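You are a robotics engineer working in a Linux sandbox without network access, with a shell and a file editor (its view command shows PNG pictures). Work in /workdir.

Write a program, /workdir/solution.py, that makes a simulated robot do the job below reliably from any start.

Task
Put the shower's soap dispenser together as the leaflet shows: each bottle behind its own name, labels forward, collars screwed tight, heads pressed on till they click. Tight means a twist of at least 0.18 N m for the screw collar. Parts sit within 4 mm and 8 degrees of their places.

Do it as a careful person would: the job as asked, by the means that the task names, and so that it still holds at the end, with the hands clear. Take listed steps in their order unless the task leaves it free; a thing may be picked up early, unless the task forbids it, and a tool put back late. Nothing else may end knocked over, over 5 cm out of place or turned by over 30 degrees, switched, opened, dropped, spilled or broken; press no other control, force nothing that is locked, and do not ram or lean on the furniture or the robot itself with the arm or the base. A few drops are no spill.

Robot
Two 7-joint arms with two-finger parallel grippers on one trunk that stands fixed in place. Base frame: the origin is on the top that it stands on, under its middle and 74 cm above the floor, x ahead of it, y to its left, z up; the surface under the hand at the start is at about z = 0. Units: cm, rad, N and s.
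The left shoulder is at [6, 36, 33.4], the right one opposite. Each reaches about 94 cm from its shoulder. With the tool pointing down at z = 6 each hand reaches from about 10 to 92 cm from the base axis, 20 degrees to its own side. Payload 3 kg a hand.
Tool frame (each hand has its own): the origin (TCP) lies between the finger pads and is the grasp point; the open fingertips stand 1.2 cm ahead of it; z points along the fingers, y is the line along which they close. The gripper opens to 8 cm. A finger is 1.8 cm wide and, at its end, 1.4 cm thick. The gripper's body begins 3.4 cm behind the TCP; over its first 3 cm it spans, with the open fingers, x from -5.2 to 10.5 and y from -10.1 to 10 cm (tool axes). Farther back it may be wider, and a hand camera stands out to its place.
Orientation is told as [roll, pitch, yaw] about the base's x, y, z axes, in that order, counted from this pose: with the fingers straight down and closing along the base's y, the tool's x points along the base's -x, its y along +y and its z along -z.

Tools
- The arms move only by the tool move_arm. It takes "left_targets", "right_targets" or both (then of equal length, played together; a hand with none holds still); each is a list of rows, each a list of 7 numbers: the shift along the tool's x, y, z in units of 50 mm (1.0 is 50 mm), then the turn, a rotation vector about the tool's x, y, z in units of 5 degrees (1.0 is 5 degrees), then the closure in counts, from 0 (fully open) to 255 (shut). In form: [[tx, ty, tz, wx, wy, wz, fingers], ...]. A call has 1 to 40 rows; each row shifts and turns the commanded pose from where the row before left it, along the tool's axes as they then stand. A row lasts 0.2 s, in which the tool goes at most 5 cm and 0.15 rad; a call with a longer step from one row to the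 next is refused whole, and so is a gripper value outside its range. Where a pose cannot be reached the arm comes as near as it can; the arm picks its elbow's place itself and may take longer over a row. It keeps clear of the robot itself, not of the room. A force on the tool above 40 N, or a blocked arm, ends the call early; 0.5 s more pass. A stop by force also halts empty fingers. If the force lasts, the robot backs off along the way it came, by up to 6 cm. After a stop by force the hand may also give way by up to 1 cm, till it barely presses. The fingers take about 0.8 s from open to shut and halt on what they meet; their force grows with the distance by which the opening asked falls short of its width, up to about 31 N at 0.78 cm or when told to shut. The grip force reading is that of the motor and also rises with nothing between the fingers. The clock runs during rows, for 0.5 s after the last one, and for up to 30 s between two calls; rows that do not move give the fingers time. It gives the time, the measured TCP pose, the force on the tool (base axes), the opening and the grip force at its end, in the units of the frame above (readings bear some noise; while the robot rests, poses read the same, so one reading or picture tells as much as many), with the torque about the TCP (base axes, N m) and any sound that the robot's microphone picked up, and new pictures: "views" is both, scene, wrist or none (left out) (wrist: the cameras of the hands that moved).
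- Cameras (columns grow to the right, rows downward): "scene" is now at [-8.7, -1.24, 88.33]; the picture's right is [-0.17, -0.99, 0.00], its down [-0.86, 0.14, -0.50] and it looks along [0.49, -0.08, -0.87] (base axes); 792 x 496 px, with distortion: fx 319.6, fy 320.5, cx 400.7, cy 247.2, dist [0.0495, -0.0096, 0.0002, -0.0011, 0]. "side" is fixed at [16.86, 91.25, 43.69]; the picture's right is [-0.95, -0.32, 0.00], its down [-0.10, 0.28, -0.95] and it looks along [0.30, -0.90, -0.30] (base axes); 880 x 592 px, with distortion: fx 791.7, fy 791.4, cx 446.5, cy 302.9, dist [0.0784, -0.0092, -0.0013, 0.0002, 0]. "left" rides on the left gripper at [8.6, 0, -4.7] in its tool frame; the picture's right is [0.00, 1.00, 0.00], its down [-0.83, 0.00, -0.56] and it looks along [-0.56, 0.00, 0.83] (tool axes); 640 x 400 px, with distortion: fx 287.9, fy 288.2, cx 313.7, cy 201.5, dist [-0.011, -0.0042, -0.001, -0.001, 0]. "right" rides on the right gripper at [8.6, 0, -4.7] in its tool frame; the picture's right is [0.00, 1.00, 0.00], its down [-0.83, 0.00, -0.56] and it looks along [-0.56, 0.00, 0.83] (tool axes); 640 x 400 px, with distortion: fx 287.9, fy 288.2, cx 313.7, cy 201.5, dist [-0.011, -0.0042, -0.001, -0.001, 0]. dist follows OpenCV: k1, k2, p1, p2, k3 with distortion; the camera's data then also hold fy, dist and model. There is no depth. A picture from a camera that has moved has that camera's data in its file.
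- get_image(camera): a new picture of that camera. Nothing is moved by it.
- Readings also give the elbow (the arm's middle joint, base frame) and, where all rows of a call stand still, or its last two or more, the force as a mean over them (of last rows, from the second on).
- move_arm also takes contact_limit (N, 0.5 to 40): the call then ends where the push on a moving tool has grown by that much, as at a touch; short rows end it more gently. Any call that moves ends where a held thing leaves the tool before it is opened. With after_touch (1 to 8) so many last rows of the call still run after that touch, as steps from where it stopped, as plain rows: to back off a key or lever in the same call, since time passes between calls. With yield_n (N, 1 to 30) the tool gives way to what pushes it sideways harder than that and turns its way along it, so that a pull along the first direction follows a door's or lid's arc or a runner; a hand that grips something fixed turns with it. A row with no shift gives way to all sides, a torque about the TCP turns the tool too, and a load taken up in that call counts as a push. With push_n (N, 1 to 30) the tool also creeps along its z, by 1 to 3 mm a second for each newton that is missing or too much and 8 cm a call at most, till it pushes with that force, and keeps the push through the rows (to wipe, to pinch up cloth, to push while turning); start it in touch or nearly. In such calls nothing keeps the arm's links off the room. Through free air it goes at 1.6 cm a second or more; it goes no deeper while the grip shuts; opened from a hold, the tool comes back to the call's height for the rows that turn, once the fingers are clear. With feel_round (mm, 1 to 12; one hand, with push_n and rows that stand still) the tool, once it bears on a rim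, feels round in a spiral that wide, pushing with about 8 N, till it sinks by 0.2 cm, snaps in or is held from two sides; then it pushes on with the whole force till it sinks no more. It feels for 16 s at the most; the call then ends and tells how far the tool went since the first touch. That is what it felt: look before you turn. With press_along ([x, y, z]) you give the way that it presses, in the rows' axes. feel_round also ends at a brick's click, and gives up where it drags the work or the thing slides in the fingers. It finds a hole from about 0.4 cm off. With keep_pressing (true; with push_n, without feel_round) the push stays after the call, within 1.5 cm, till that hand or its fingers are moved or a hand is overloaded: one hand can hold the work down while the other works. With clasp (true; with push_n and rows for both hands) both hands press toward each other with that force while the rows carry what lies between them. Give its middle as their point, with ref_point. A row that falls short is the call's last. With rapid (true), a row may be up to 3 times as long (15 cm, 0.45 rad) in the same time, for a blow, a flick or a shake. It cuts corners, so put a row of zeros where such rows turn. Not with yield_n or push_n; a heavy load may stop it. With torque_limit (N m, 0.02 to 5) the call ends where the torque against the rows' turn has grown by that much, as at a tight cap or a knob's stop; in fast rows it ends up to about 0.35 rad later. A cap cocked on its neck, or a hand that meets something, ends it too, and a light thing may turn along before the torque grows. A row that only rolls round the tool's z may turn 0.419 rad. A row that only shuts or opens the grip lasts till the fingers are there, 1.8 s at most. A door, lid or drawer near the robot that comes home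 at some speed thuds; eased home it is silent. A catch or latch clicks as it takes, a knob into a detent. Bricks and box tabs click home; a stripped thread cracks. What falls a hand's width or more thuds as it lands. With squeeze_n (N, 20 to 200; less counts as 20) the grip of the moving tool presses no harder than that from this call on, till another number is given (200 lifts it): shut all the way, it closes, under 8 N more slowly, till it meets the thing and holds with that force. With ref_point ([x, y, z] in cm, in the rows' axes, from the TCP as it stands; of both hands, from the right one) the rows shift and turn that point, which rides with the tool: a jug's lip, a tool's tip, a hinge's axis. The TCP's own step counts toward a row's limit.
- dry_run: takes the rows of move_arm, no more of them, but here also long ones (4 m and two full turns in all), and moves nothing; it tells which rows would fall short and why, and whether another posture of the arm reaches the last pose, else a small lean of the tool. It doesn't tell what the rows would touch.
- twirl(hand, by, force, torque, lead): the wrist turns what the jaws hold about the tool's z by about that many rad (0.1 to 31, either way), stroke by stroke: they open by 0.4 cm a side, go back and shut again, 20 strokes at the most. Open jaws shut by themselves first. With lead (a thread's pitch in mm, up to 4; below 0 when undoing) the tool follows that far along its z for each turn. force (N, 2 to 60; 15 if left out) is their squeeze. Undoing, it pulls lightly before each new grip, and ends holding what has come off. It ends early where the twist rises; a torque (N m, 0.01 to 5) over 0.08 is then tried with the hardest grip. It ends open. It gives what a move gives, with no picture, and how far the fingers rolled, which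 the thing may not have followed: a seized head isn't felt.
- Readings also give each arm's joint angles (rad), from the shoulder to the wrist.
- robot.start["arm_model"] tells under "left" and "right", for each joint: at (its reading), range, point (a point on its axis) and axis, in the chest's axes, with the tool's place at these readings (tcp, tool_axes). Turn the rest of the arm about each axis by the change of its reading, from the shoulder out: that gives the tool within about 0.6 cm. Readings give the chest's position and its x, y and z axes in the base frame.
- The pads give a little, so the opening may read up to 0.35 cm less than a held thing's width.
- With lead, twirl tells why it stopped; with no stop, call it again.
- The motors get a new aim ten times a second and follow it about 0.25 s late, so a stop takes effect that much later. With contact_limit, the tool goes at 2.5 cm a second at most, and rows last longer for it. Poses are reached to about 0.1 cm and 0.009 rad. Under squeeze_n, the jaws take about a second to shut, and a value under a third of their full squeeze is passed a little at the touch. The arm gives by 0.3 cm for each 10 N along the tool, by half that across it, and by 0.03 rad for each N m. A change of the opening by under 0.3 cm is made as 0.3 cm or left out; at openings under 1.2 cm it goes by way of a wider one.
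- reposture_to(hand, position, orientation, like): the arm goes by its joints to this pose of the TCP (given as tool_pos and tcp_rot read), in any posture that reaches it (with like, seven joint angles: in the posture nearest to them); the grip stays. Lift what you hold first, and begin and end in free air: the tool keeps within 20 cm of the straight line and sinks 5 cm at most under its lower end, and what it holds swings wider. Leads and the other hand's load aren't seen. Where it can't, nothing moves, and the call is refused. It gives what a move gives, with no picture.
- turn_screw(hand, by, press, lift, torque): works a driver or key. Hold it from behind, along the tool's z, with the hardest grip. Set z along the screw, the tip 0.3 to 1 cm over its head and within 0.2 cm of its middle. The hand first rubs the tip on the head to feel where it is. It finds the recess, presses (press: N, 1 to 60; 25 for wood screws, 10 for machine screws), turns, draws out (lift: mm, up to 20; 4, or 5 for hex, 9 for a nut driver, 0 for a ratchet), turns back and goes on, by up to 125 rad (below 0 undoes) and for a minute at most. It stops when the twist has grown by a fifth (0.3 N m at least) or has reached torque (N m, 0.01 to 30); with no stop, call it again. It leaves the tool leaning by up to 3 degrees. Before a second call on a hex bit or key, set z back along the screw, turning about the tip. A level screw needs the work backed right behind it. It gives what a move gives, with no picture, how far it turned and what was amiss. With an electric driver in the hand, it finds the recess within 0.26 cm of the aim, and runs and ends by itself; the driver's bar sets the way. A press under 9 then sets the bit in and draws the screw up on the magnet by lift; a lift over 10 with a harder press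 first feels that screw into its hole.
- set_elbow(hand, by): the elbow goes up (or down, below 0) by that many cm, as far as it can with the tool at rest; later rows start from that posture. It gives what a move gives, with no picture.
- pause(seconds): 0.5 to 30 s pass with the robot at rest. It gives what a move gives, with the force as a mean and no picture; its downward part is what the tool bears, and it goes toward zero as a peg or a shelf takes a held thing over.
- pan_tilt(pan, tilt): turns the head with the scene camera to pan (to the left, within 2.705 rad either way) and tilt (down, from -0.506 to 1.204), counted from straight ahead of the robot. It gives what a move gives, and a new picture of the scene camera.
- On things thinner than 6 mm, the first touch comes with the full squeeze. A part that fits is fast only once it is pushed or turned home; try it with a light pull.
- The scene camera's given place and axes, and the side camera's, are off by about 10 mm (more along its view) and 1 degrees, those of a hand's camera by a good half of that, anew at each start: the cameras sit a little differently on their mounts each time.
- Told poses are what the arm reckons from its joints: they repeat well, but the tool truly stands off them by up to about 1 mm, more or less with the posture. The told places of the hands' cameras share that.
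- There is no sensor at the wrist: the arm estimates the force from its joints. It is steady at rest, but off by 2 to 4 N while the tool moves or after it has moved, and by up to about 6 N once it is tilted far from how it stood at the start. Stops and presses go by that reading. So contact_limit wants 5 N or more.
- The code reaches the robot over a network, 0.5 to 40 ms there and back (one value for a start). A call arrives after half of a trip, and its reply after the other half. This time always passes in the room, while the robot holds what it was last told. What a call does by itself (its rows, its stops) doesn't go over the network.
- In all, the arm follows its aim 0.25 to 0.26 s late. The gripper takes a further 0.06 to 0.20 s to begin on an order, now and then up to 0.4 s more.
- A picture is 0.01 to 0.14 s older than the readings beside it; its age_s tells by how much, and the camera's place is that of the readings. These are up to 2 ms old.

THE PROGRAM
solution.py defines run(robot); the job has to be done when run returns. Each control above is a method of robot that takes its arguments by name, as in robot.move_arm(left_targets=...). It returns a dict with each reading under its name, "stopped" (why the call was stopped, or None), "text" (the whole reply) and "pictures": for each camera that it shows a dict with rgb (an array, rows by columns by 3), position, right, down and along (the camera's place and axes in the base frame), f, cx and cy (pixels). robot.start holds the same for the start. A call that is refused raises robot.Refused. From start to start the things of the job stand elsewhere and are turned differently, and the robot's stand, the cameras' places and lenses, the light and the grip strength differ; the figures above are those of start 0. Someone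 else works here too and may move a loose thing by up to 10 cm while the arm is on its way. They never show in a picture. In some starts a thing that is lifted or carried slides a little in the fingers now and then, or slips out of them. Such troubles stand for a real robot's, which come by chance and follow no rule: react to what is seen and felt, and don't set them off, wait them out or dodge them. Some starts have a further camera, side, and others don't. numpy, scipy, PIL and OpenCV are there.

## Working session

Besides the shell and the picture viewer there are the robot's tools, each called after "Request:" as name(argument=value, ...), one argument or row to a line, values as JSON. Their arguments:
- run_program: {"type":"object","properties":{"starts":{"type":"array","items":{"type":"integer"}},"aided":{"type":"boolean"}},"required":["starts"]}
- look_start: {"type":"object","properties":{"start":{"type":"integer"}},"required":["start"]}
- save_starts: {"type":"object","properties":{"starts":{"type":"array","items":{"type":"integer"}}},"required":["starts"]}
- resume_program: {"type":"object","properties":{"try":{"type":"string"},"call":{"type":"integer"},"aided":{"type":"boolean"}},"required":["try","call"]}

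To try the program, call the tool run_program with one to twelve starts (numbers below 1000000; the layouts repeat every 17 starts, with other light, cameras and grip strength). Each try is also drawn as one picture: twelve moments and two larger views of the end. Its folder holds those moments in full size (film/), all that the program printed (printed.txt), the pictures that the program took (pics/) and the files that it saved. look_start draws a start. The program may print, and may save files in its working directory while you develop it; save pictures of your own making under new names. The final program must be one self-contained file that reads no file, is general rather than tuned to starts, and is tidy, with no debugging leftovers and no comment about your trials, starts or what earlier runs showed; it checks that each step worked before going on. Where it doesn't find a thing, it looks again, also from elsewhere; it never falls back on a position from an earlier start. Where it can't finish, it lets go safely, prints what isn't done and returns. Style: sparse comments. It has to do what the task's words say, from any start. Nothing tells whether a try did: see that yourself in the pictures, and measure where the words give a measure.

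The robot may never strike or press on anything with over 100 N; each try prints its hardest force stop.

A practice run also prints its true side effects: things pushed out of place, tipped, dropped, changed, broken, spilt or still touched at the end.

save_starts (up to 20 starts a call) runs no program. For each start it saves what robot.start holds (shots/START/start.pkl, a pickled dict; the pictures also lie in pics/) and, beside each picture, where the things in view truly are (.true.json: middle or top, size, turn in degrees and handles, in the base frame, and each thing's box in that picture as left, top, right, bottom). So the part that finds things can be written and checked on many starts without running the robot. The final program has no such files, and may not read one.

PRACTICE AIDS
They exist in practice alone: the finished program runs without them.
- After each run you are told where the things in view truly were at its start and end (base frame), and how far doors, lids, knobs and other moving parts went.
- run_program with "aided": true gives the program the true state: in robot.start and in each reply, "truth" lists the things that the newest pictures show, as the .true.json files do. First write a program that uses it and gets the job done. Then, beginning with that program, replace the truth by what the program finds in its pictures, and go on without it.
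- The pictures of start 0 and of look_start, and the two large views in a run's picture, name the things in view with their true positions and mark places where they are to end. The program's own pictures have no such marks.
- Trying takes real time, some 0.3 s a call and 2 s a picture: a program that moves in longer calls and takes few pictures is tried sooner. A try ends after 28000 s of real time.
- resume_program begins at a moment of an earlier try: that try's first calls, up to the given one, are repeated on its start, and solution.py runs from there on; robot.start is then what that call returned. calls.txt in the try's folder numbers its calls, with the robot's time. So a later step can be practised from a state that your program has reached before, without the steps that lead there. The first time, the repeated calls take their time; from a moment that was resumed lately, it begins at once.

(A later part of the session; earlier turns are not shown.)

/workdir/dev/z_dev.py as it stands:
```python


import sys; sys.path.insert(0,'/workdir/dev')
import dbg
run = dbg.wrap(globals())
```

```bash
cd /workdir; ls; ls dev; wc -l dev/[a-e]_*.py; cat mk.sh; cat dev/a_model.py
```

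```text
__pycache__
build.sh
dev
m.py
mk.sh
pics
runs
shots
solution.py
start0
sum.sh
v
__pycache__
a_model.py
b_motion.py
c_vision.py
cam0.py
d_scene.py
dbg.py
e1.py
e2.py
e3.py
e_job.py
fix0.npy
lib.py
old_pads.txt
show.py
t1.py
t10.py
t11.py
t12.py
t13.py
t14.py
t15.py
t16.py
t17.py
t18.py
t19.py
t2.py
t20.py
t21.py
t22.py
t23.py
t24.py
t25.py
t26.py
t3.py
t4.py
t5.py
t6.py
t7.py
t8.py
t9.py
x.py
z_dev.py
  294 dev/a_model.py
  376 dev/b_motion.py
  239 dev/c_vision.py
  199 dev/d_scene.py
  219 dev/e_job.py
 1327 total
#!/bin/bash
# mk.sh = with logging wrapper; mk.sh final = clean
cd /workdir
if [ "$1" = final ]; then cat dev/[a-e]_*.py > solution.py; else cat dev/[a-e]_*.py dev/z_dev.py > solution.py; fi
python -m py_compile solution.py && wc -l solution.py
"""Puts the shower's soap dispenser together: tray, bottles, dip pumps, collars, heads."""
from collections import namedtuple
from functools import cache
from itertools import permutations, product

import cv2
import numpy as np
from scipy.ndimage import maximum_filter
from scipy.spatial.transform import Rotation

# ---------------------------------------------------------------- poses (cm, degrees)

DOWN = np.diag([-1.0, 1.0, -1.0, 1.0])
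UP = np.array([0.0, 0.0, 1.0])


def frame(x=0.0, y=0.0, z=0.0, yaw=0.0, pitch=0.0, roll=0.0):
    T = np.eye(4)
    T[:3, :3] = Rotation.from_euler("xyz", [roll, pitch, yaw], degrees=True).as_matrix()
    T[:3, 3] = x, y, z
    return T


def pointing(x, y, z, yaw=0.0, lean=0.0):
    """Tool pose with the fingers down, leaning about their closing line away from the camera."""
    return frame(x, y, z, yaw) @ DOWN @ frame(pitch=lean)


def twist(v):
    T = np.eye(4)
    T[:3, :3] = Rotation.from_rotvec(v[3:]).as_matrix()
    T[:3, 3] = v[:3]
    return T


def shifted(T, by):
    T = np.array(T)
    T[..., :3, 3] += by
    return T


def raised(T, dz):
    return shifted(T, dz * UP)


def carry(T, points):
    return points @ T[:3, :3].T + T[:3, 3]


def carry_all(poses, points):
    return np.asarray(points) @ poses[:, :3, :3].transpose(0, 2, 1) + poses[:, None, :3, 3]


def inv(T):
    return np.linalg.inv(T)


def yaw_of(T):
    return np.degrees(np.arctan2(T[1, 0], T[0, 0]))


def apart(A, B):
    """Distance and angle between two poses."""
    turn = Rotation.from_matrix(A[:3, :3].T @ B[:3, :3]).magnitude()
    return np.linalg.norm(A[:3, 3] - B[:3, 3]), np.degrees(turn)


def between(A, B, step):
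    distance, angle = apart(A, B)
    parts = np.linspace(0, 1, max(int(np.ceil(max(distance / step, angle / 7.0))), 1) + 1)
    turn = Rotation.from_matrix(A[:3, :3].T @ B[:3, :3]).as_rotvec()
    return np.array([shifted(A @ twist(np.r_[0, 0, 0, f * turn]), f * (B - A)[:3, 3]) for f in parts])


def unit(v):
    return v / np.maximum(np.linalg.norm(v, axis=-1, keepdims=True), 1e-9)


# ---------------------------------------------------------------- shapes

# A tint weighs the logs of red, green, blue, the least and the most of them, so that a shape stands out.
PALE, DULL, BLACK = (0, 0, 0, 1.0, -0.6), (0, 0, 0, -1.0, 0.6), (0, 0, 0, 0.45, -1.0)
DARK, WOOD = (-0.33, -0.34, -0.33, 0, 0), (0, 2.3, -1.8, 0, 0)
COLOURS = {"green": (-0.7, 1.0, -0.3, 0, 0), "orange": (0.7, 0, -0.7, 0, 0), "blue": (-0.8, 0, 0.8, 0, 0)}


class Block:
    """A box with rounded upright edges and bevelled faces; with no height, a mark on a face, seen within that range."""

    def __init__(self, sx, sy, z0, z1, tint=None, x=0.0, y=0.0, radius=0.0, bevel=0.0, base=None, within=99.0):
        self.half = np.array([sx, sy, z1 - z0]) / 2
        self.pose = (np.eye(4) if base is None else base) @ frame(x, y, (z0 + z1) / 2)
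        self.radius, self.tint, self.solid, self.within = radius, tint, z1 > z0, within
        angles = np.radians(np.arange(5.625, 360, 11.25))
        rim = np.c_[np.cos(angles), np.sin(angles)]
        rings = []
        for inset, z in ((bevel, self.half[2]), (0.0, self.half[2] - bevel)):
            r = max(radius - inset, 0.0)
            ring = np.sign(rim) * (self.half[:2] - inset - r) + r * rim
            rings += [np.c_[ring, np.full(len(ring), side * z)] for side in (1, -1)]
        self.corners = carry(self.pose, np.unique(np.vstack(rings).round(4), axis=0))

    def distance(self, T, points):
        d = np.abs(carry(inv(T @ self.pose), points)) - self.half
        x, y = d[..., 0] + self.radius, d[..., 1] + self.radius
        flat = np.hypot(np.maximum(x, 0), np.maximum(y, 0)) + np.minimum(np.maximum(x, y), 0) - self.radius
        z = d[..., 2]
        return np.hypot(np.maximum(flat, 0), np.maximum(z, 0)) + np.minimum(np.maximum(flat, z), 0)

    def hides(self, T, points, eye, margin):
        back, rays = inv(T @ self.pose), unit(eye - points)
        start, way = carry(back, points), rays @ back[:3, :3].T + 1e-9
        a, b = (-self.half - margin - start) / way, (self.half + margin - start) / way
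        enter, leave = np.maximum(np.minimum(a, b).max(1), 0.45 + margin), np.maximum(a, b).min(1)
        hit = (enter < leave) & (enter < np.linalg.norm(eye - points, axis=1))
        if self.radius > 0.4 and hit.any():
            along = np.linspace(enter[hit], leave[hit], 7)[..., None]
            hit[hit] = self.distance(T, points[hit] + along * rays[hit]).min(0) < margin
        return hit

    def skin(self, step=1.5):
        axes = [np.linspace(-h, h, int(np.ceil(2 * h / step)) + 1) for h in self.half]
        grid = np.stack(np.meshgrid(*axes), -1).reshape(-1, 3)
        return carry(self.pose, grid[(np.abs(grid) > self.half - 1e-6).any(1)])


def disc(diameter, z0, z1, tint=None, **more):
    return Block(diameter, diameter, z0, z1, tint, radius=diameter / 2, **more)


def bottle_shape(tint):
    return [Block(5.0, 5.0, 0.0, 10.4, tint, radius=0.35, bevel=0.25), disc(2.36, 10.4, 12.2, tint),
            disc(1.7, 12.2, 12.2, DARK)]


# Each thing's front is its -y side.
WELLS = [(-7.8, 2.81), (0.0, 2.81), (7.8, 2.81)]
SLOT_Y = -3.42
BOARD = frame(y=-9.2, z=0.1, roll=60)
SHAPES = {
    "caddy": [Block(24.0, 13.0, 0.0, 3.6, PALE, radius=0.33, bevel=0.12), Block(20.2, 4.03, 3.55, 3.55, DARK, y=SLOT_Y)]
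    + [Block(5.15, 5.15, 3.5, 3.5, DARK, x, y) for x, y in WELLS],
    "tray": [Block(20.0, 3.8, 0.0, 2.1, BLACK, radius=0.4, bevel=0.13), Block(19.5, 3.3, 2.05, 2.05, DARK, within=17.0)],
    "pump": [disc(0.55, -10.8, -3.0, PALE), disc(1.4, -2.6, 0.0, PALE), disc(2.3, 0.0, 0.2, PALE),
             disc(1.28, 0.2, 1.3, PALE), disc(1.12, 1.3, 3.25, PALE), disc(0.62, 3.25, 4.0, PALE)],
    "collar": [disc(3.35, 0.0, 1.9), disc(3.32, 1.9, 1.9, PALE), disc(1.4, 1.9, 1.9, DULL)],
    "head": [disc(2.16, 0.0, 2.08, BLACK, bevel=0.08), Block(0.6, 3.1, 1.47, 2.02, BLACK, y=-2.5, radius=0.25, bevel=0.17),
             disc(0.55, 1.05, 1.7, y=-3.85)],
    "stand": [Block(20.0, 4.4, 11.4, 12.2, WOOD), Block(20.0, 8.0, 0.0, 1.0, WOOD),
              Block(1.0, 4.4, 1.0, 11.4, x=-9.5), Block(1.0, 4.4, 1.0, 11.4, x=9.5)],
    "leaflet": [Block(42.0, 30.2, -0.3, 0.3, PALE, y=15.1, base=BOARD), Block(42.0, 19.3, 0.0, 0.4),
                Block(34.0, 9.0, 0.0, 16.0, y=4.8)],
}
PUMP_PITCH, STAND_TOP = 6.0, 12.2
TRAY_Z, BOTTLE_Z, PUMP_Z = 2.8, 1.0, 13.2
COLLAR_START, COLLAR_END, THREAD_LEAD = 12.7, 11.75, 0.3
HEAD_START, HEAD_END = 17.0, 16.45

TABLE = (-4.0, 77.0, -62.0, 58.0)
FIXTURES = [disc(9.6, 0, 8), Block(22, 6, 7, 11, x=-3.5), Block(14, 6, 11, 95, x=-5), Block(20, 400, 0, 200, x=95)]
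for side in (36, -36):
    FIXTURES += [disc(14, 0, 12, x=6, y=side), disc(12.6, 12, 39, x=6, y=side), Block(20, 19.5, 0, 2.5, x=-2, y=side),
                 Block(16, 16, 0, 12, x=-2, y=side)]

PALM = [Block(5.6, 20.2, -10.5, -3.5), Block(2.6, 4.4, -9.0, -3.9, x=-3.9), Block(3.8, 3.6, -7.6, -3.4, x=8.7),
        Block(5.0, 2.0, -10.5, -6.0, x=5.0), Block(2.0, 7.0, -13.5, -10.5, y=7.0), Block(2.0, 7.0, -13.5, -10.5, y=-7.0)]
PALM_SKIN = np.vstack([block.skin(1.4) for block in PALM])


def fingers(width):
    return [Block(sx, sy, z0, z1, y=side * (width / 2 + gap + sy / 2)) for side in (1, -1)
            for sx, sy, gap, z0, z1 in ((1.8, 1.45, 0.0, -0.9, 1.2), (2.1, 2.0, 0.5, -3.5, -0.9))]


class Thing:
    """A thing rides with its base (the caddy, the stand or an arm), if it has one. With no pose, it is lost."""

    def __init__(self, kind, colour=None):
        self.kind, self.colour, self.base, self.place = kind, colour, None, None
        self.shape = bottle_shape(COLOURS[colour]) if colour else SHAPES[kind]
        self.name = f"{colour} {kind}" if colour else kind
        self.skin = np.vstack([block.skin() for block in self.shape if block.solid])

    @property
    def pose(self):
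        if self.base is None or self.place is None:
            return self.place
        return None if self.base.pose is None else self.base.pose @ self.place

    def set(self, pose, base=None):
        self.base, self.place = base, pose if base is None else inv(base.pose) @ pose

    def solids(self):
        pose = self.pose
        return [] if pose is None else [(block, pose) for block in self.shape if block.solid]


def clearance(points, radii, solids):
    """The least gap between each set of balls (sets, balls, 3) and the solids."""
    least = np.full(len(points), 99.0)
    low, high = points.min(1) - 12, points.max(1) + 12
    for block, T in solids:
        corners = carry(T, block.corners)
        near = ((low < corners.max(0)) & (high > corners.min(0))).all(1)
        if near.any():
            least[near] = np.minimum(least[near], (block.distance(T, points[near]) - radii).min(1))
    return least


def hidden(points, eye, solids, margin=0.1):
    out = np.zeros(len(points), bool)
    for block, T in solids:
        out |= block.hides(T, points, eye, margin)
    return out


# ---------------------------------------------------------------- kinematics

class Chain:
    """An arm's joints, from the robot's own arm model."""

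    def __init__(self, start, name):
        model = start["arm_model"][name]
        chest = np.eye(4)
        chest[:3, :3], chest[:3, 3] = np.array(start["chest axes"]).T, start["chest position"]
        self.at = np.array(model["at"])
        self.low, self.high = np.array(model["range"]).T
        self.points = carry(chest, np.array(model["point"]))
        self.axes = unit(np.array(model["axis"]) @ chest[:3, :3].T)
        self.tool = np.eye(4)
        self.tool[:3, :3] = Rotation.from_matrix(np.array(model["tool_axes"]).T).as_matrix()
        self.tool[:3, 3] = model["tcp"]
        self.tool = chest @ self.tool
        self.cross = np.cross(self.axes[:, None], np.eye(3)).transpose(0, 2, 1)

    def forward(self, q):
        turn = (q - self.at)[..., None, None]
        spins = np.eye(3) + np.sin(turn) * self.cross + (1 - np.cos(turn)) * (self.cross @ self.cross)
        R, t = np.broadcast_to(np.eye(3), (len(q), 3, 3)), np.zeros((len(q), 3))
        points, axes = [], []
        for j in range(7):
            points.append(R @ self.points[j] + t)
            axes.append(R @ self.axes[j])
            R = R @ spins[:, j]
            t = points[-1] - R @ self.points[j]
        tool = np.tile(np.eye(4), (len(q), 1, 1))
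        tool[:, :3, :3], tool[:, :3, 3] = R @ self.tool[:3, :3], R @ self.tool[:3, 3] + t
        return np.stack(points, 1), np.stack(axes, 1), tool

    def guess(self, goals, swivel=0.0, wrist=0.0):
        way = goals[:, :3, 3] - 12 * goals[:, :3, 2] - self.points[0]
        q = np.tile([0.0, 0.2, swivel, 2.7 if wrist else 2.2, wrist, 0.3 if wrist else 0.85, 0.0], (len(goals), 1))
        q[:, 0] = np.arctan2(way[:, 1], way[:, 0]) * np.sign(self.axes[0, 2]) - swivel
        _, axes, tool = self.forward(q)
        have, want = tool[:, :3, 1], goals[:, :3, 1]
        roll = np.arctan2((np.cross(have, want) * axes[:, 6]).sum(1), (have * want).sum(1))
        middle = (self.low[6] + self.high[6]) / 2
        q[:, 6] = middle + (roll - middle + np.pi) % (2 * np.pi) - np.pi
        return q

    def solve(self, goals, seed, rounds=24):
        """Postures near the seed that reach the goals, and their strain (infinite if out of reach)."""
        q = np.array(np.broadcast_to(seed, (len(goals), 7)))
        ease = np.array([0.0, 0.0, 0.4, 0.0, 0.3, 0.0, 0.0])
        for _ in range(rounds):
            points, axes, tool = self.forward(q)
            turn = Rotation.from_matrix(goals[:, :3, :3] @ tool[:, :3, :3].transpose(0, 2, 1)).as_rotvec()
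            error = np.c_[goals[:, :3, 3] - tool[:, :3, 3], 30 * turn]
            J = np.concatenate([np.cross(axes, tool[:, None, :3, 3] - points), 30 * axes], 2)
            over = q - np.clip(q, self.low + 0.22, self.high - 0.22)
            stiff = 12.0 * (over != 0)
            H = J @ J.transpose(0, 2, 1) + (ease + stiff + 1.5)[..., None] * np.eye(7)
            step = np.linalg.solve(H, J @ error[..., None] - (ease * q + stiff * over)[..., None])[..., 0]
            q = q + step / np.maximum(1, np.abs(step).max(1, keepdims=True) / 0.35)
        spare = np.minimum(q - self.low, self.high - q).min(1)
        strain = 0.5 * (q[:, 2] ** 2 + q[:, 4] ** 2) + 40 * np.maximum(0.3 - spare, 0) ** 2 + 6 * np.maximum(0.95 - q[:, 3], 0)
        good = (np.linalg.norm(error, axis=1) < 0.25) & (spare > 0.05) & (q[:, 3] > 0.62)
        return q, np.where(good, strain, np.inf)

    def balls(self, q, whole=False):
        """Balls that cover the arm from the elbow to the hand's flange, or else the whole of it."""
        p, a, tool = self.forward(q)
        tcp, along = tool[:, :3, 3], tool[:, :3, 2]
        shoulder, elbow, wrist = p[:, 1], p[:, 3], p[:, 5]
        fore = a[:, 4] * np.sign(((wrist - elbow) * a[:, 4]).sum(1, keepdims=True))
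        balls = [(tcp - d * along, r) for d, r in ((14.0, 5.0), (18.0, 5.0), (22.0, 5.0), (25.5, 4.8))]
        balls += [(carry_all(tool, [[x, y, -13.5]])[:, 0], 3.0) for x, y in ((-4.4, 4.4), (-4.4, -4.4))]
        balls += [(wrist - d * fore + s * a[:, 5], 5.2) for d, s in ((0, 0), (0, 6.5), (0, -6.5), (8, 4), (8, -4))]
        balls += [(wrist - d * fore, 6.5) for d in (15, 22, 29)] + [(elbow + s * a[:, 3], 6.2) for s in (5, -5)]
        if whole:
            balls += [(shoulder + s * a[:, 1] - d * UP, 6.0) for s, d in ((7, 0), (-7, 0), (4, 8), (-4, 8))]
            balls += [(shoulder + f * (elbow - shoulder), 7.5) for f in (0.25, 0.5, 0.75)]
            balls += [(carry_all(tool, [spot])[:, 0], 4.5) for spot in ((0, 7.3, -7), (0, -7.3, -7), (7.3, 0, -6), (0, 0, -3))]
        return np.stack([b[0] for b in balls], 1), np.array([b[1] for b in balls])
```

```bash
cd /workdir; cat dev/b_motion.py
```

```text
# ---------------------------------------------------------------- moving

MOUNT = frame(8.57, 0.0, -4.81, pitch=-34.23) @ frame(yaw=90)
TOUCH = 6.0
SEEDS = [(0.0, 0.0), (0.7, 0.0), (-0.7, 0.0), (0.0, 1.3), (0.0, -1.3)]


class Stuck(Exception):
    """The job cannot go on."""


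class Slipped(Exception):
    """A step has failed, and has to be begun again."""


def crowding(gap):
    return np.where(gap > 0, 1 / (np.abs(gap) + 0.3) - 0.3, np.inf)


def vantages(target, distance, yaws, leans):
    """Tool poses from which the hand's camera looks at the target."""
    poses = np.array([pointing(0, 0, 0, yaw, lean) for yaw, lean in product(yaws, leans)])
    cameras = poses @ MOUNT
    return shifted(poses, np.asarray(target) - distance * cameras[:, :3, 2] - cameras[:, :3, 3])


class Rig:
    """The robot, its latest readings and what is known of the room."""

    def __init__(self, robot):
        self.robot, self.reading, self.things, self.last_seen = robot, robot.start, [], {}
        self.arms = [Arm(self, "left", 1), Arm(self, "right", -1)]

    def call(self, control, **arguments):
        reply = getattr(self.robot, control)(**arguments)
        if "left_tool_pos" in reply:
            self.reading = reply
        return reply

    def solids(self, *but):
        fixed = [(block, np.eye(4)) for block in FIXTURES]
        return fixed + [solid for thing in self.things if thing not in but for solid in thing.solids()]

    def lose(self, thing):
        self.last_seen[thing] = thing.pose
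        thing.set(None)

    def unknown_height(self):
        """How high the things may reach whose places are not known."""
        return max([27.0 if thing.kind == "leaflet" else 18.6 for thing in self.things if thing.pose is None], default=0.0)

    def obstacles(self, *but):
        height = self.unknown_height()
        return self.solids(*but) + [(Block(84, 125, 0, height, x=40), np.eye(4))] * (height > 0)

    def other(self, arm):
        return self.arms[arm is self.arms[0]]


class Arm:
    def __init__(self, rig, name, side):
        self.rig, self.name, self.chain = rig, name, Chain(rig.robot.start, name)
        self.closure, self.setbacks = 0, []
        self.load, self.load_width, self.fix = None, 0.0, np.eye(4)
        self.home = pointing(20.0, side * 88.0, 45.0, side * 75.0)
        self.home_posture = self.chain.solve(self.home[None], self.chain.guess(self.home[None]))[0][0]

    def read(self, key):
        return self.rig.reading[f"{self.name}_{key}"]

    @property
    def pose(self):
        roll, pitch, yaw = np.degrees(self.read("tcp_rot"))
        return frame(*self.read("tool_pos"), yaw, pitch, roll) @ DOWN

    @property
    def joints(self):
        return np.array(self.read("joint angles"))

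    @property
    def width(self):
        return self.read("width")

    def hand_gaps(self, poses, width, solids, loaded=False):
        blocks = PALM + fingers(width)
        skin = [PALM_SKIN] + [block.skin(0.9) for block in fingers(width)]
        if loaded and self.load:
            skin.append(carry(self.load.place, self.load.skin))
        hand = carry_all(poses, np.vstack(skin))
        tips = carry_all(inv(poses), [carry(T @ block.pose, block.half * UP) for block, T in solids])
        return np.min([clearance(hand, 0.0, solids), 10 * (hand[..., 2].min(1) - 0.1),
                       clearance(tips, 0.0, [(block, np.eye(4)) for block in blocks])], 0)

    def arm_gaps(self, postures, solids, other_posture):
        balls, radii = self.chain.balls(postures)
        own, own_radii = self.chain.balls(postures, whole=True)
        theirs, their_radii = self.rig.other(self).chain.balls(other_posture[None], whole=True)
        to_other = np.linalg.norm(own[:, :, None] - theirs, axis=-1) - own_radii[:, None] - their_radii
        return np.min([clearance(balls, radii, solids), to_other.min((1, 2)) - 3, (balls[..., 2] - radii).min(1)], 0)

    def aloft(self, T, height):
        """Poses taken up to that height, and toward where the arm is at ease."""
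        rise = np.maximum(height - T[..., 2, 3:], 0.0)
        way = (T[..., :3, 3] - 12 * T[..., :3, 2] - self.chain.points[0]) * [1, 1, 0]
        radius = np.linalg.norm(way, axis=-1, keepdims=True)
        return shifted(T, rise * UP + unit(way) * np.clip(np.clip(radius, 36, 66) - radius, -rise / 2, rise / 2))

    def rate(self, poses, width, solids, rise=0.0, height=0.0, least=0.2):
        """The cost of each pose, reached from a height and straight down at last, and the posture to start in."""
        near = raised(poses, rise)
        top, parked = self.aloft(near, height), self.rig.other(self).home_posture
        path = [raised(poses, z) for z in np.linspace(0, rise, int(np.ceil(rise / 3.5)) + 1)]
        path += [near + f * (top - near) for f in (0.3, 0.65, 1.0) if (top != near).any()]
        room = np.where(np.linalg.norm(poses[:, :3, 3] - self.chain.points[1], axis=1) < 97, least + 3.0, 0.0)
        for stage in path:
            ok = room > least
            if ok.any():
                room[ok] = np.minimum(room[ok], self.hand_gaps(stage[ok], width, solids))
        costs, postures = np.full(len(poses), np.inf), np.zeros((len(poses), 7))
        for seed in SEEDS:
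            left = np.flatnonzero((room > least) & (costs > 0.8))
            if len(left):
                q, cost, gap = self.chain.guess(poses[left], *seed), 0.0, least + 3.0
                for stage, rounds in ((poses, 22), (near, 8), (top, 8)):
                    q, strain = self.chain.solve(stage[left], q, rounds)
                    cost, gap = cost + strain / 2, np.minimum(gap, self.arm_gaps(q, solids, parked))
                cost = cost + crowding(gap - least)
                better = cost < costs[left] - 0.05
                costs[left[better]], postures[left[better]] = cost[better], q[better]
        for failed in self.setbacks:
            costs += 6 * np.exp(-((poses - failed)[:, :3] ** 2 * [2, 2, 2, 0.05]).sum((1, 2)))
        return costs + crowding(room - least), postures

    def rows(self, path):
        steps = inv(path[:-1]) @ path[1:]
        turns = Rotation.from_matrix(steps[:, :3, :3]).as_rotvec(degrees=True)
        return [[*row, self.closure] for row in (np.c_[steps[:, :3, 3], turns] / 5).tolist()]

    def send(self, rows, **options):
        return self.rig.call("move_arm", **{f"{self.name}_targets": rows}, **options)

    def still(self, count):
        return count * [[0.0] * 6 + [self.closure]]

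    def look(self):
        reply = self.send(self.still(2), views="wrist")
        self.check_load()
        return View(reply["pictures"][self.name], self)

    def arrive(self, goal, reply):
        self.check_load(reply)
        distance, angle = apart(goal, self.pose)
        return not reply["stopped"] and distance < 0.7 and angle < 3

    def check_load(self, reply=None):
        if self.load and (self.width < self.load_width / 2 or reply and "left the tool" in str(reply["stopped"])):
            thing, self.load = self.load, None
            self.rig.lose(thing)
            raise Slipped(f"the {thing.name} has slipped out of the {self.name} hand")

    def line(self, goal, step=4.0, **options):
        rows = self.rows(between(self.pose, goal, step))
        for first in range(0, len(rows), 40):
            reply = self.send(rows[first:first + 40], **options)
            if reply["stopped"]:
                break
        return self.arrive(goal, reply)

    def rise(self, height, step=3.0):
        return self.line(raised(self.pose, height), step)

    def lower(self, depth, limit=TOUCH):
        """Go down gently; True if nothing was met."""
        return self.line(raised(self.pose, -depth), 0.5, contact_limit=limit)

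    def push(self, depth):
        """Aim that much lower, whatever is met."""
        return self.send(self.rows(between(self.pose, raised(self.pose, -depth), 0.2)))

    def feel(self, force):
        """Feel round for the way down, and push on with that force."""
        return self.send(self.still(3), push_n=force, feel_round=4, press_along=(-self.pose[2, :3]).tolist())

    def can_reach(self, *goals):
        rows = [row for a, b in zip((self.pose, *goals), goals) for row in self.rows(between(a, b, 4.0))]
        if len(rows) > 40:
            rows = self.rows(np.array([self.pose, *goals]))
        return "fall short" not in self.rig.call("dry_run", **{f"{self.name}_targets": rows})["text"]

    def grip(self, width):
        self.closure = int(round(np.clip(255 * (1 - width / 8.0), 0, 255)))
        self.send(self.still(1))

    def route(self, goal, posture):
        """The lowest clear way: straight up, across by the joints, straight down."""
        solids, other, routes = self.rig.obstacles(self.load), self.rig.other(self).joints, []
        for height in (0, 14, 18, 22, 26, 30, 35, 40, 46, 52):
            ends = np.array([self.aloft(self.pose, height), self.aloft(goal, height)])
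            (first, last), strain = self.chain.solve(ends, np.array([self.joints, posture]))
            if np.isfinite(strain).all():
                swing = np.linspace(first, last, 31)
                legs = np.vstack([np.linspace(self.joints, first, 6)[1:], np.linspace(last, posture, 6)[:-1]])
                gaps = [min(self.hand_gaps(self.chain.forward(q)[2], self.width, solids, True).min(),
                            self.arm_gaps(q, solids, other).min()) for q in (swing, legs)]
                routes.append((min(gaps[0], 8 * gaps[1]), ends, swing))
                if routes[-1][0] > 3.5:
                    break
        if not routes or max(route[0] for route in routes) < 0.8:
            raise Slipped(f"no clear way for the {self.name} arm")
        return max(routes, key=lambda route: route[0])[1:]

    def swing(self, postures, goal):
        """Follow the postures in stretches that are nearly straight, so that the arm takes no other way."""
        tools = self.chain.forward(postures)[2]
        places, middle = tools[:, :3, 3], len(postures) // 2
        bow = np.linalg.norm(places - np.linspace(places[0], places[-1], len(places)), axis=1).max()
        if middle > 3 and (bow > 15 or places[:, 2].min() < places[[0, -1], 2].min() - 3.5):
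            return self.swing(postures[:middle + 1], tools[middle]) and self.swing(postures[middle:], goal)
        turn = Rotation.from_matrix((goal @ DOWN)[:3, :3]).as_euler("xyz")
        try:
            reply = self.rig.call("reposture_to", hand=self.name, position=goal[:3, 3].tolist(),
                                  orientation=turn.tolist(), like=postures[-1].tolist())
        except self.rig.robot.Refused:
            stages = [*tools[6:-1:6], goal]
            return self.can_reach(*stages) and all(self.line(T) for T in stages)
        return self.arrive(goal, reply)

    def back_off(self):
        """Go straight up till the hand, and what it holds, is clear of the things."""
        poses = np.array([raised(self.pose, height) for height in range(16)])
        gaps = self.hand_gaps(poses, self.width, self.rig.solids(self.load), True)
        height = np.minimum(gaps, 1.0).argmax()
        if height:
            self.rise(height, 1.5)

    def travel(self, goal, posture):
        self.rig.other(self).park()
        self.cross(goal, posture)

    def surface(self):
        """Come up from among things whose places are not known."""
        skin = np.vstack([PALM_SKIN, [0, 0, 1.5]] + ([carry(self.load.place, self.load.skin)] if self.load else []))
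        lack = self.rig.unknown_height() + 3 - carry(self.pose, skin)[:, 2].min()
        if self.rig.unknown_height() and lack > 0:
            self.line(self.aloft(self.pose, self.pose[2, 3] + lack), 3.0)

    def cross(self, goal, posture):
        self.surface()
        (first, last), postures = self.route(goal, posture)
        there = apart(first, self.pose)[0] < 0.3 or self.line(first)
        if np.abs(postures[-1] - postures[0]).max() < 0.25:
            there = there and self.line(last)
        else:
            there = there and self.swing(postures, last)
        if not (there and (apart(last, goal)[0] < 0.01 or self.line(goal, 3.0))):
            raise Slipped(f"the {self.name} hand did not get where it was to go")

    def visit(self, poses, extra=0.0):
        """Go to the easiest of these poses, if any can be had."""
        costs, postures = self.rate(poses, 8.0, self.rig.obstacles(self.load), least=2.0)
        costs = costs + extra + 0.15 * np.abs(postures - self.joints).sum(1)
        for best in np.argsort(costs)[:3]:
            if np.isfinite(costs[best]):
                try:
                    self.travel(poses[best], postures[best])
                    return True
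                except Slipped as trouble:
                    print(trouble)
        return False

    def park(self):
        if apart(self.pose, self.home)[0] > 8:
            self.cross(self.home, self.home_posture)


# ---------------------------------------------------------------- choosing a grasp

# How far a thing is lifted straight up when taken, and lowered straight down into its place.
LIFT = {"tray": 4.0, "bottle": 7.0, "pump": 13.0, "collar": 3.5, "head": 3.5}
ENTRY = {"tray": 2.6, "bottle": 4.4, "pump": 12.3, "collar": 5.8, "head": 2.3}
WIDEN, RELEASE, RETREAT, HOVER = 2.2, 1.0, 6.0, 15.0
Grasps = namedtuple("Grasps", "tools widths costs alike firm")
Plan = namedtuple("Plan", "cost arm grasp width pick goal place final")


@cache
def grasps(kind):
    """Tool poses in the thing's frame. Those that hold it alike, by its symmetry, share a number."""
    if kind == "tray":
        groups = [([(x, 0, 2.3, 0), (-x, 0, 2.3, 180)], 3.8, cost) for x, cost in ((-3, 0), (-5, 1), (0, 4), (3, 5))]
    elif kind == "bottle":
        groups = [([(0, 0, z, yaw)], 5.0, z - 9.6) for z in (9.6, 10.3) for yaw in (0, 90, 180, 270)]
    elif kind == "head":
        groups = [([(0, 0, 1.5, yaw + off)], 2.15, abs(off) / 40) for off in (0, 15, -15, 30, -30) for yaw in (90, 270)]
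        groups += [([(0, -1.53, 1.7, yaw + off)], 5.2, 2 + abs(off) / 10) for off in (0, 10, -10) for yaw in (0, 180)]
    else:
        z, width = (2.4, 1.12) if kind == "pump" else (1.7, 3.35)
        groups = [([(0, 0, z, yaw) for yaw in range(0, 360, 15)], width, 0.0)]
    rows = [(pointing(x, y, max(z, 1.7) if lean else z, yaw, lean), width, cost + (lean / 20) ** 2, number, y == 0)
            for number, (lean, (spots, width, cost)) in enumerate(product((0, 15, 30, 45, -15, -30), groups))
            for x, y, z, yaw in spots]
    return Grasps(*(np.array(column) for column in zip(*rows)))


class Planner:
    def __init__(self, rig):
        self.rig = rig

    def options(self, thing, pose, taking):
        """For each arm, the cost and the hovering posture of each grasp of the thing at that pose."""
        every, others = grasps(thing.kind), self.rig.solids(thing)
        tools, solids = pose @ every.tools, others + [(block, pose) for block in thing.shape if block.solid]
        rise, play = (LIFT[thing.kind], WIDEN) if taking else (max(ENTRY[thing.kind], RETREAT), RELEASE)
        skin, found = carry(pose, thing.skin)[::3], []
        for arm in self.rig.arms:
            cost, postures = np.full(len(tools), np.inf), np.zeros((len(tools), 7))
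            for width in set(every.widths[every.firm | taking]):
                some = every.widths == width
                cost[some], postures[some] = arm.rate(tools[some], width + play, solids, rise, HOVER)
            eyes = arm.aloft(raised(tools, rise), HOVER) if taking else raised(tools, ENTRY[thing.kind])
            for i in np.flatnonzero(np.isfinite(cost)):
                cost[i] += 3 * hidden(skin, (eyes[i] @ MOUNT)[:3, 3], others).mean() ** 2
            found.append((cost, postures))
        return found

    def match(self, thing, takes, goal, puts, final):
        every, plans = grasps(thing.kind), []
        for arm, (take, first), (put, last) in zip(self.rig.arms, takes, puts):
            total = (take + every.costs)[:, None] + put + 0.12 * np.abs(first[:, None] - last).sum(2)
            total[every.alike[:, None] != every.alike] = np.inf
            i, j = np.unravel_index(total.argmin(), total.shape)
            end = goal @ every.tools[j] @ inv(every.tools[i])
            plans.append(Plan(total[i, j], arm, every.tools[i], every.widths[i], first[i], end, last[j], final))
        return min(plans, key=lambda plan: plan.cost)

    def free_spots(self, thing):
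        spots = np.array([(x, y, 2.0) for x in range(22, 60, 3) for y in range(-45, 46, 3)])
        room = clearance(spots[:, None], 0.0, self.rig.solids(thing)) - np.abs(thing.skin[:, :2]).max()
        merit = np.minimum(room, 11) - 0.12 * np.abs(spots[:, 1]) - 0.1 * np.abs(spots[:, 0] - 38)
        chosen = []
        for i in np.argsort(-merit):
            if room[i] > 2 and all(np.linalg.norm(spots[i, :2] - spot) > 9 for spot in chosen):
                chosen.append(spots[i, :2])
        return chosen[:5]

    def detour(self, thing, takes, goal, puts):
        """The first half of the best way by a free spot on the table, at the cost of the whole way."""
        plans = []
        for spot in self.free_spots(thing):
            for yaw in range(0, {"tray": 180, "collar": 1}.get(thing.kind, 360), 60):
                stop = frame(*spot, 0.0, yaw)
                there = self.options(thing, stop, True)
                first, second = self.match(thing, takes, stop, there, False), self.match(thing, there, goal, puts, True)
                plans.append(first._replace(cost=first.cost + second.cost + 2))
            if min(plan.cost for plan in plans) < np.inf:
                break
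        return plans

    def plan(self, things, goal):
        """The easiest of these like things to take to the goal, and the way."""
        puts, tried = self.options(things[0], goal, False), []
        for thing in things:
            takes = self.options(thing, thing.pose, True)
            tried.append((self.match(thing, takes, goal, puts, True), thing, takes))
            if tried[-1][0].cost < 4.5:
                break
        plans = [(plan, thing) for plan, thing, _ in tried]
        if min(plan.cost for plan, _ in plans) > 10 and things[0].kind != "pump":
            _, thing, takes = min(tried, key=lambda entry: min((cost + grasps(entry[1].kind).costs).min() for cost, _ in entry[2]))
            plans += [(plan, thing) for plan in self.detour(thing, takes, goal, puts)]
        plan, thing = min(plans, key=lambda entry: entry[0].cost)
        if not np.isfinite(plan.cost):
            raise Stuck(f"no hand can take the {thing.name} to its place")
        return thing, plan
```

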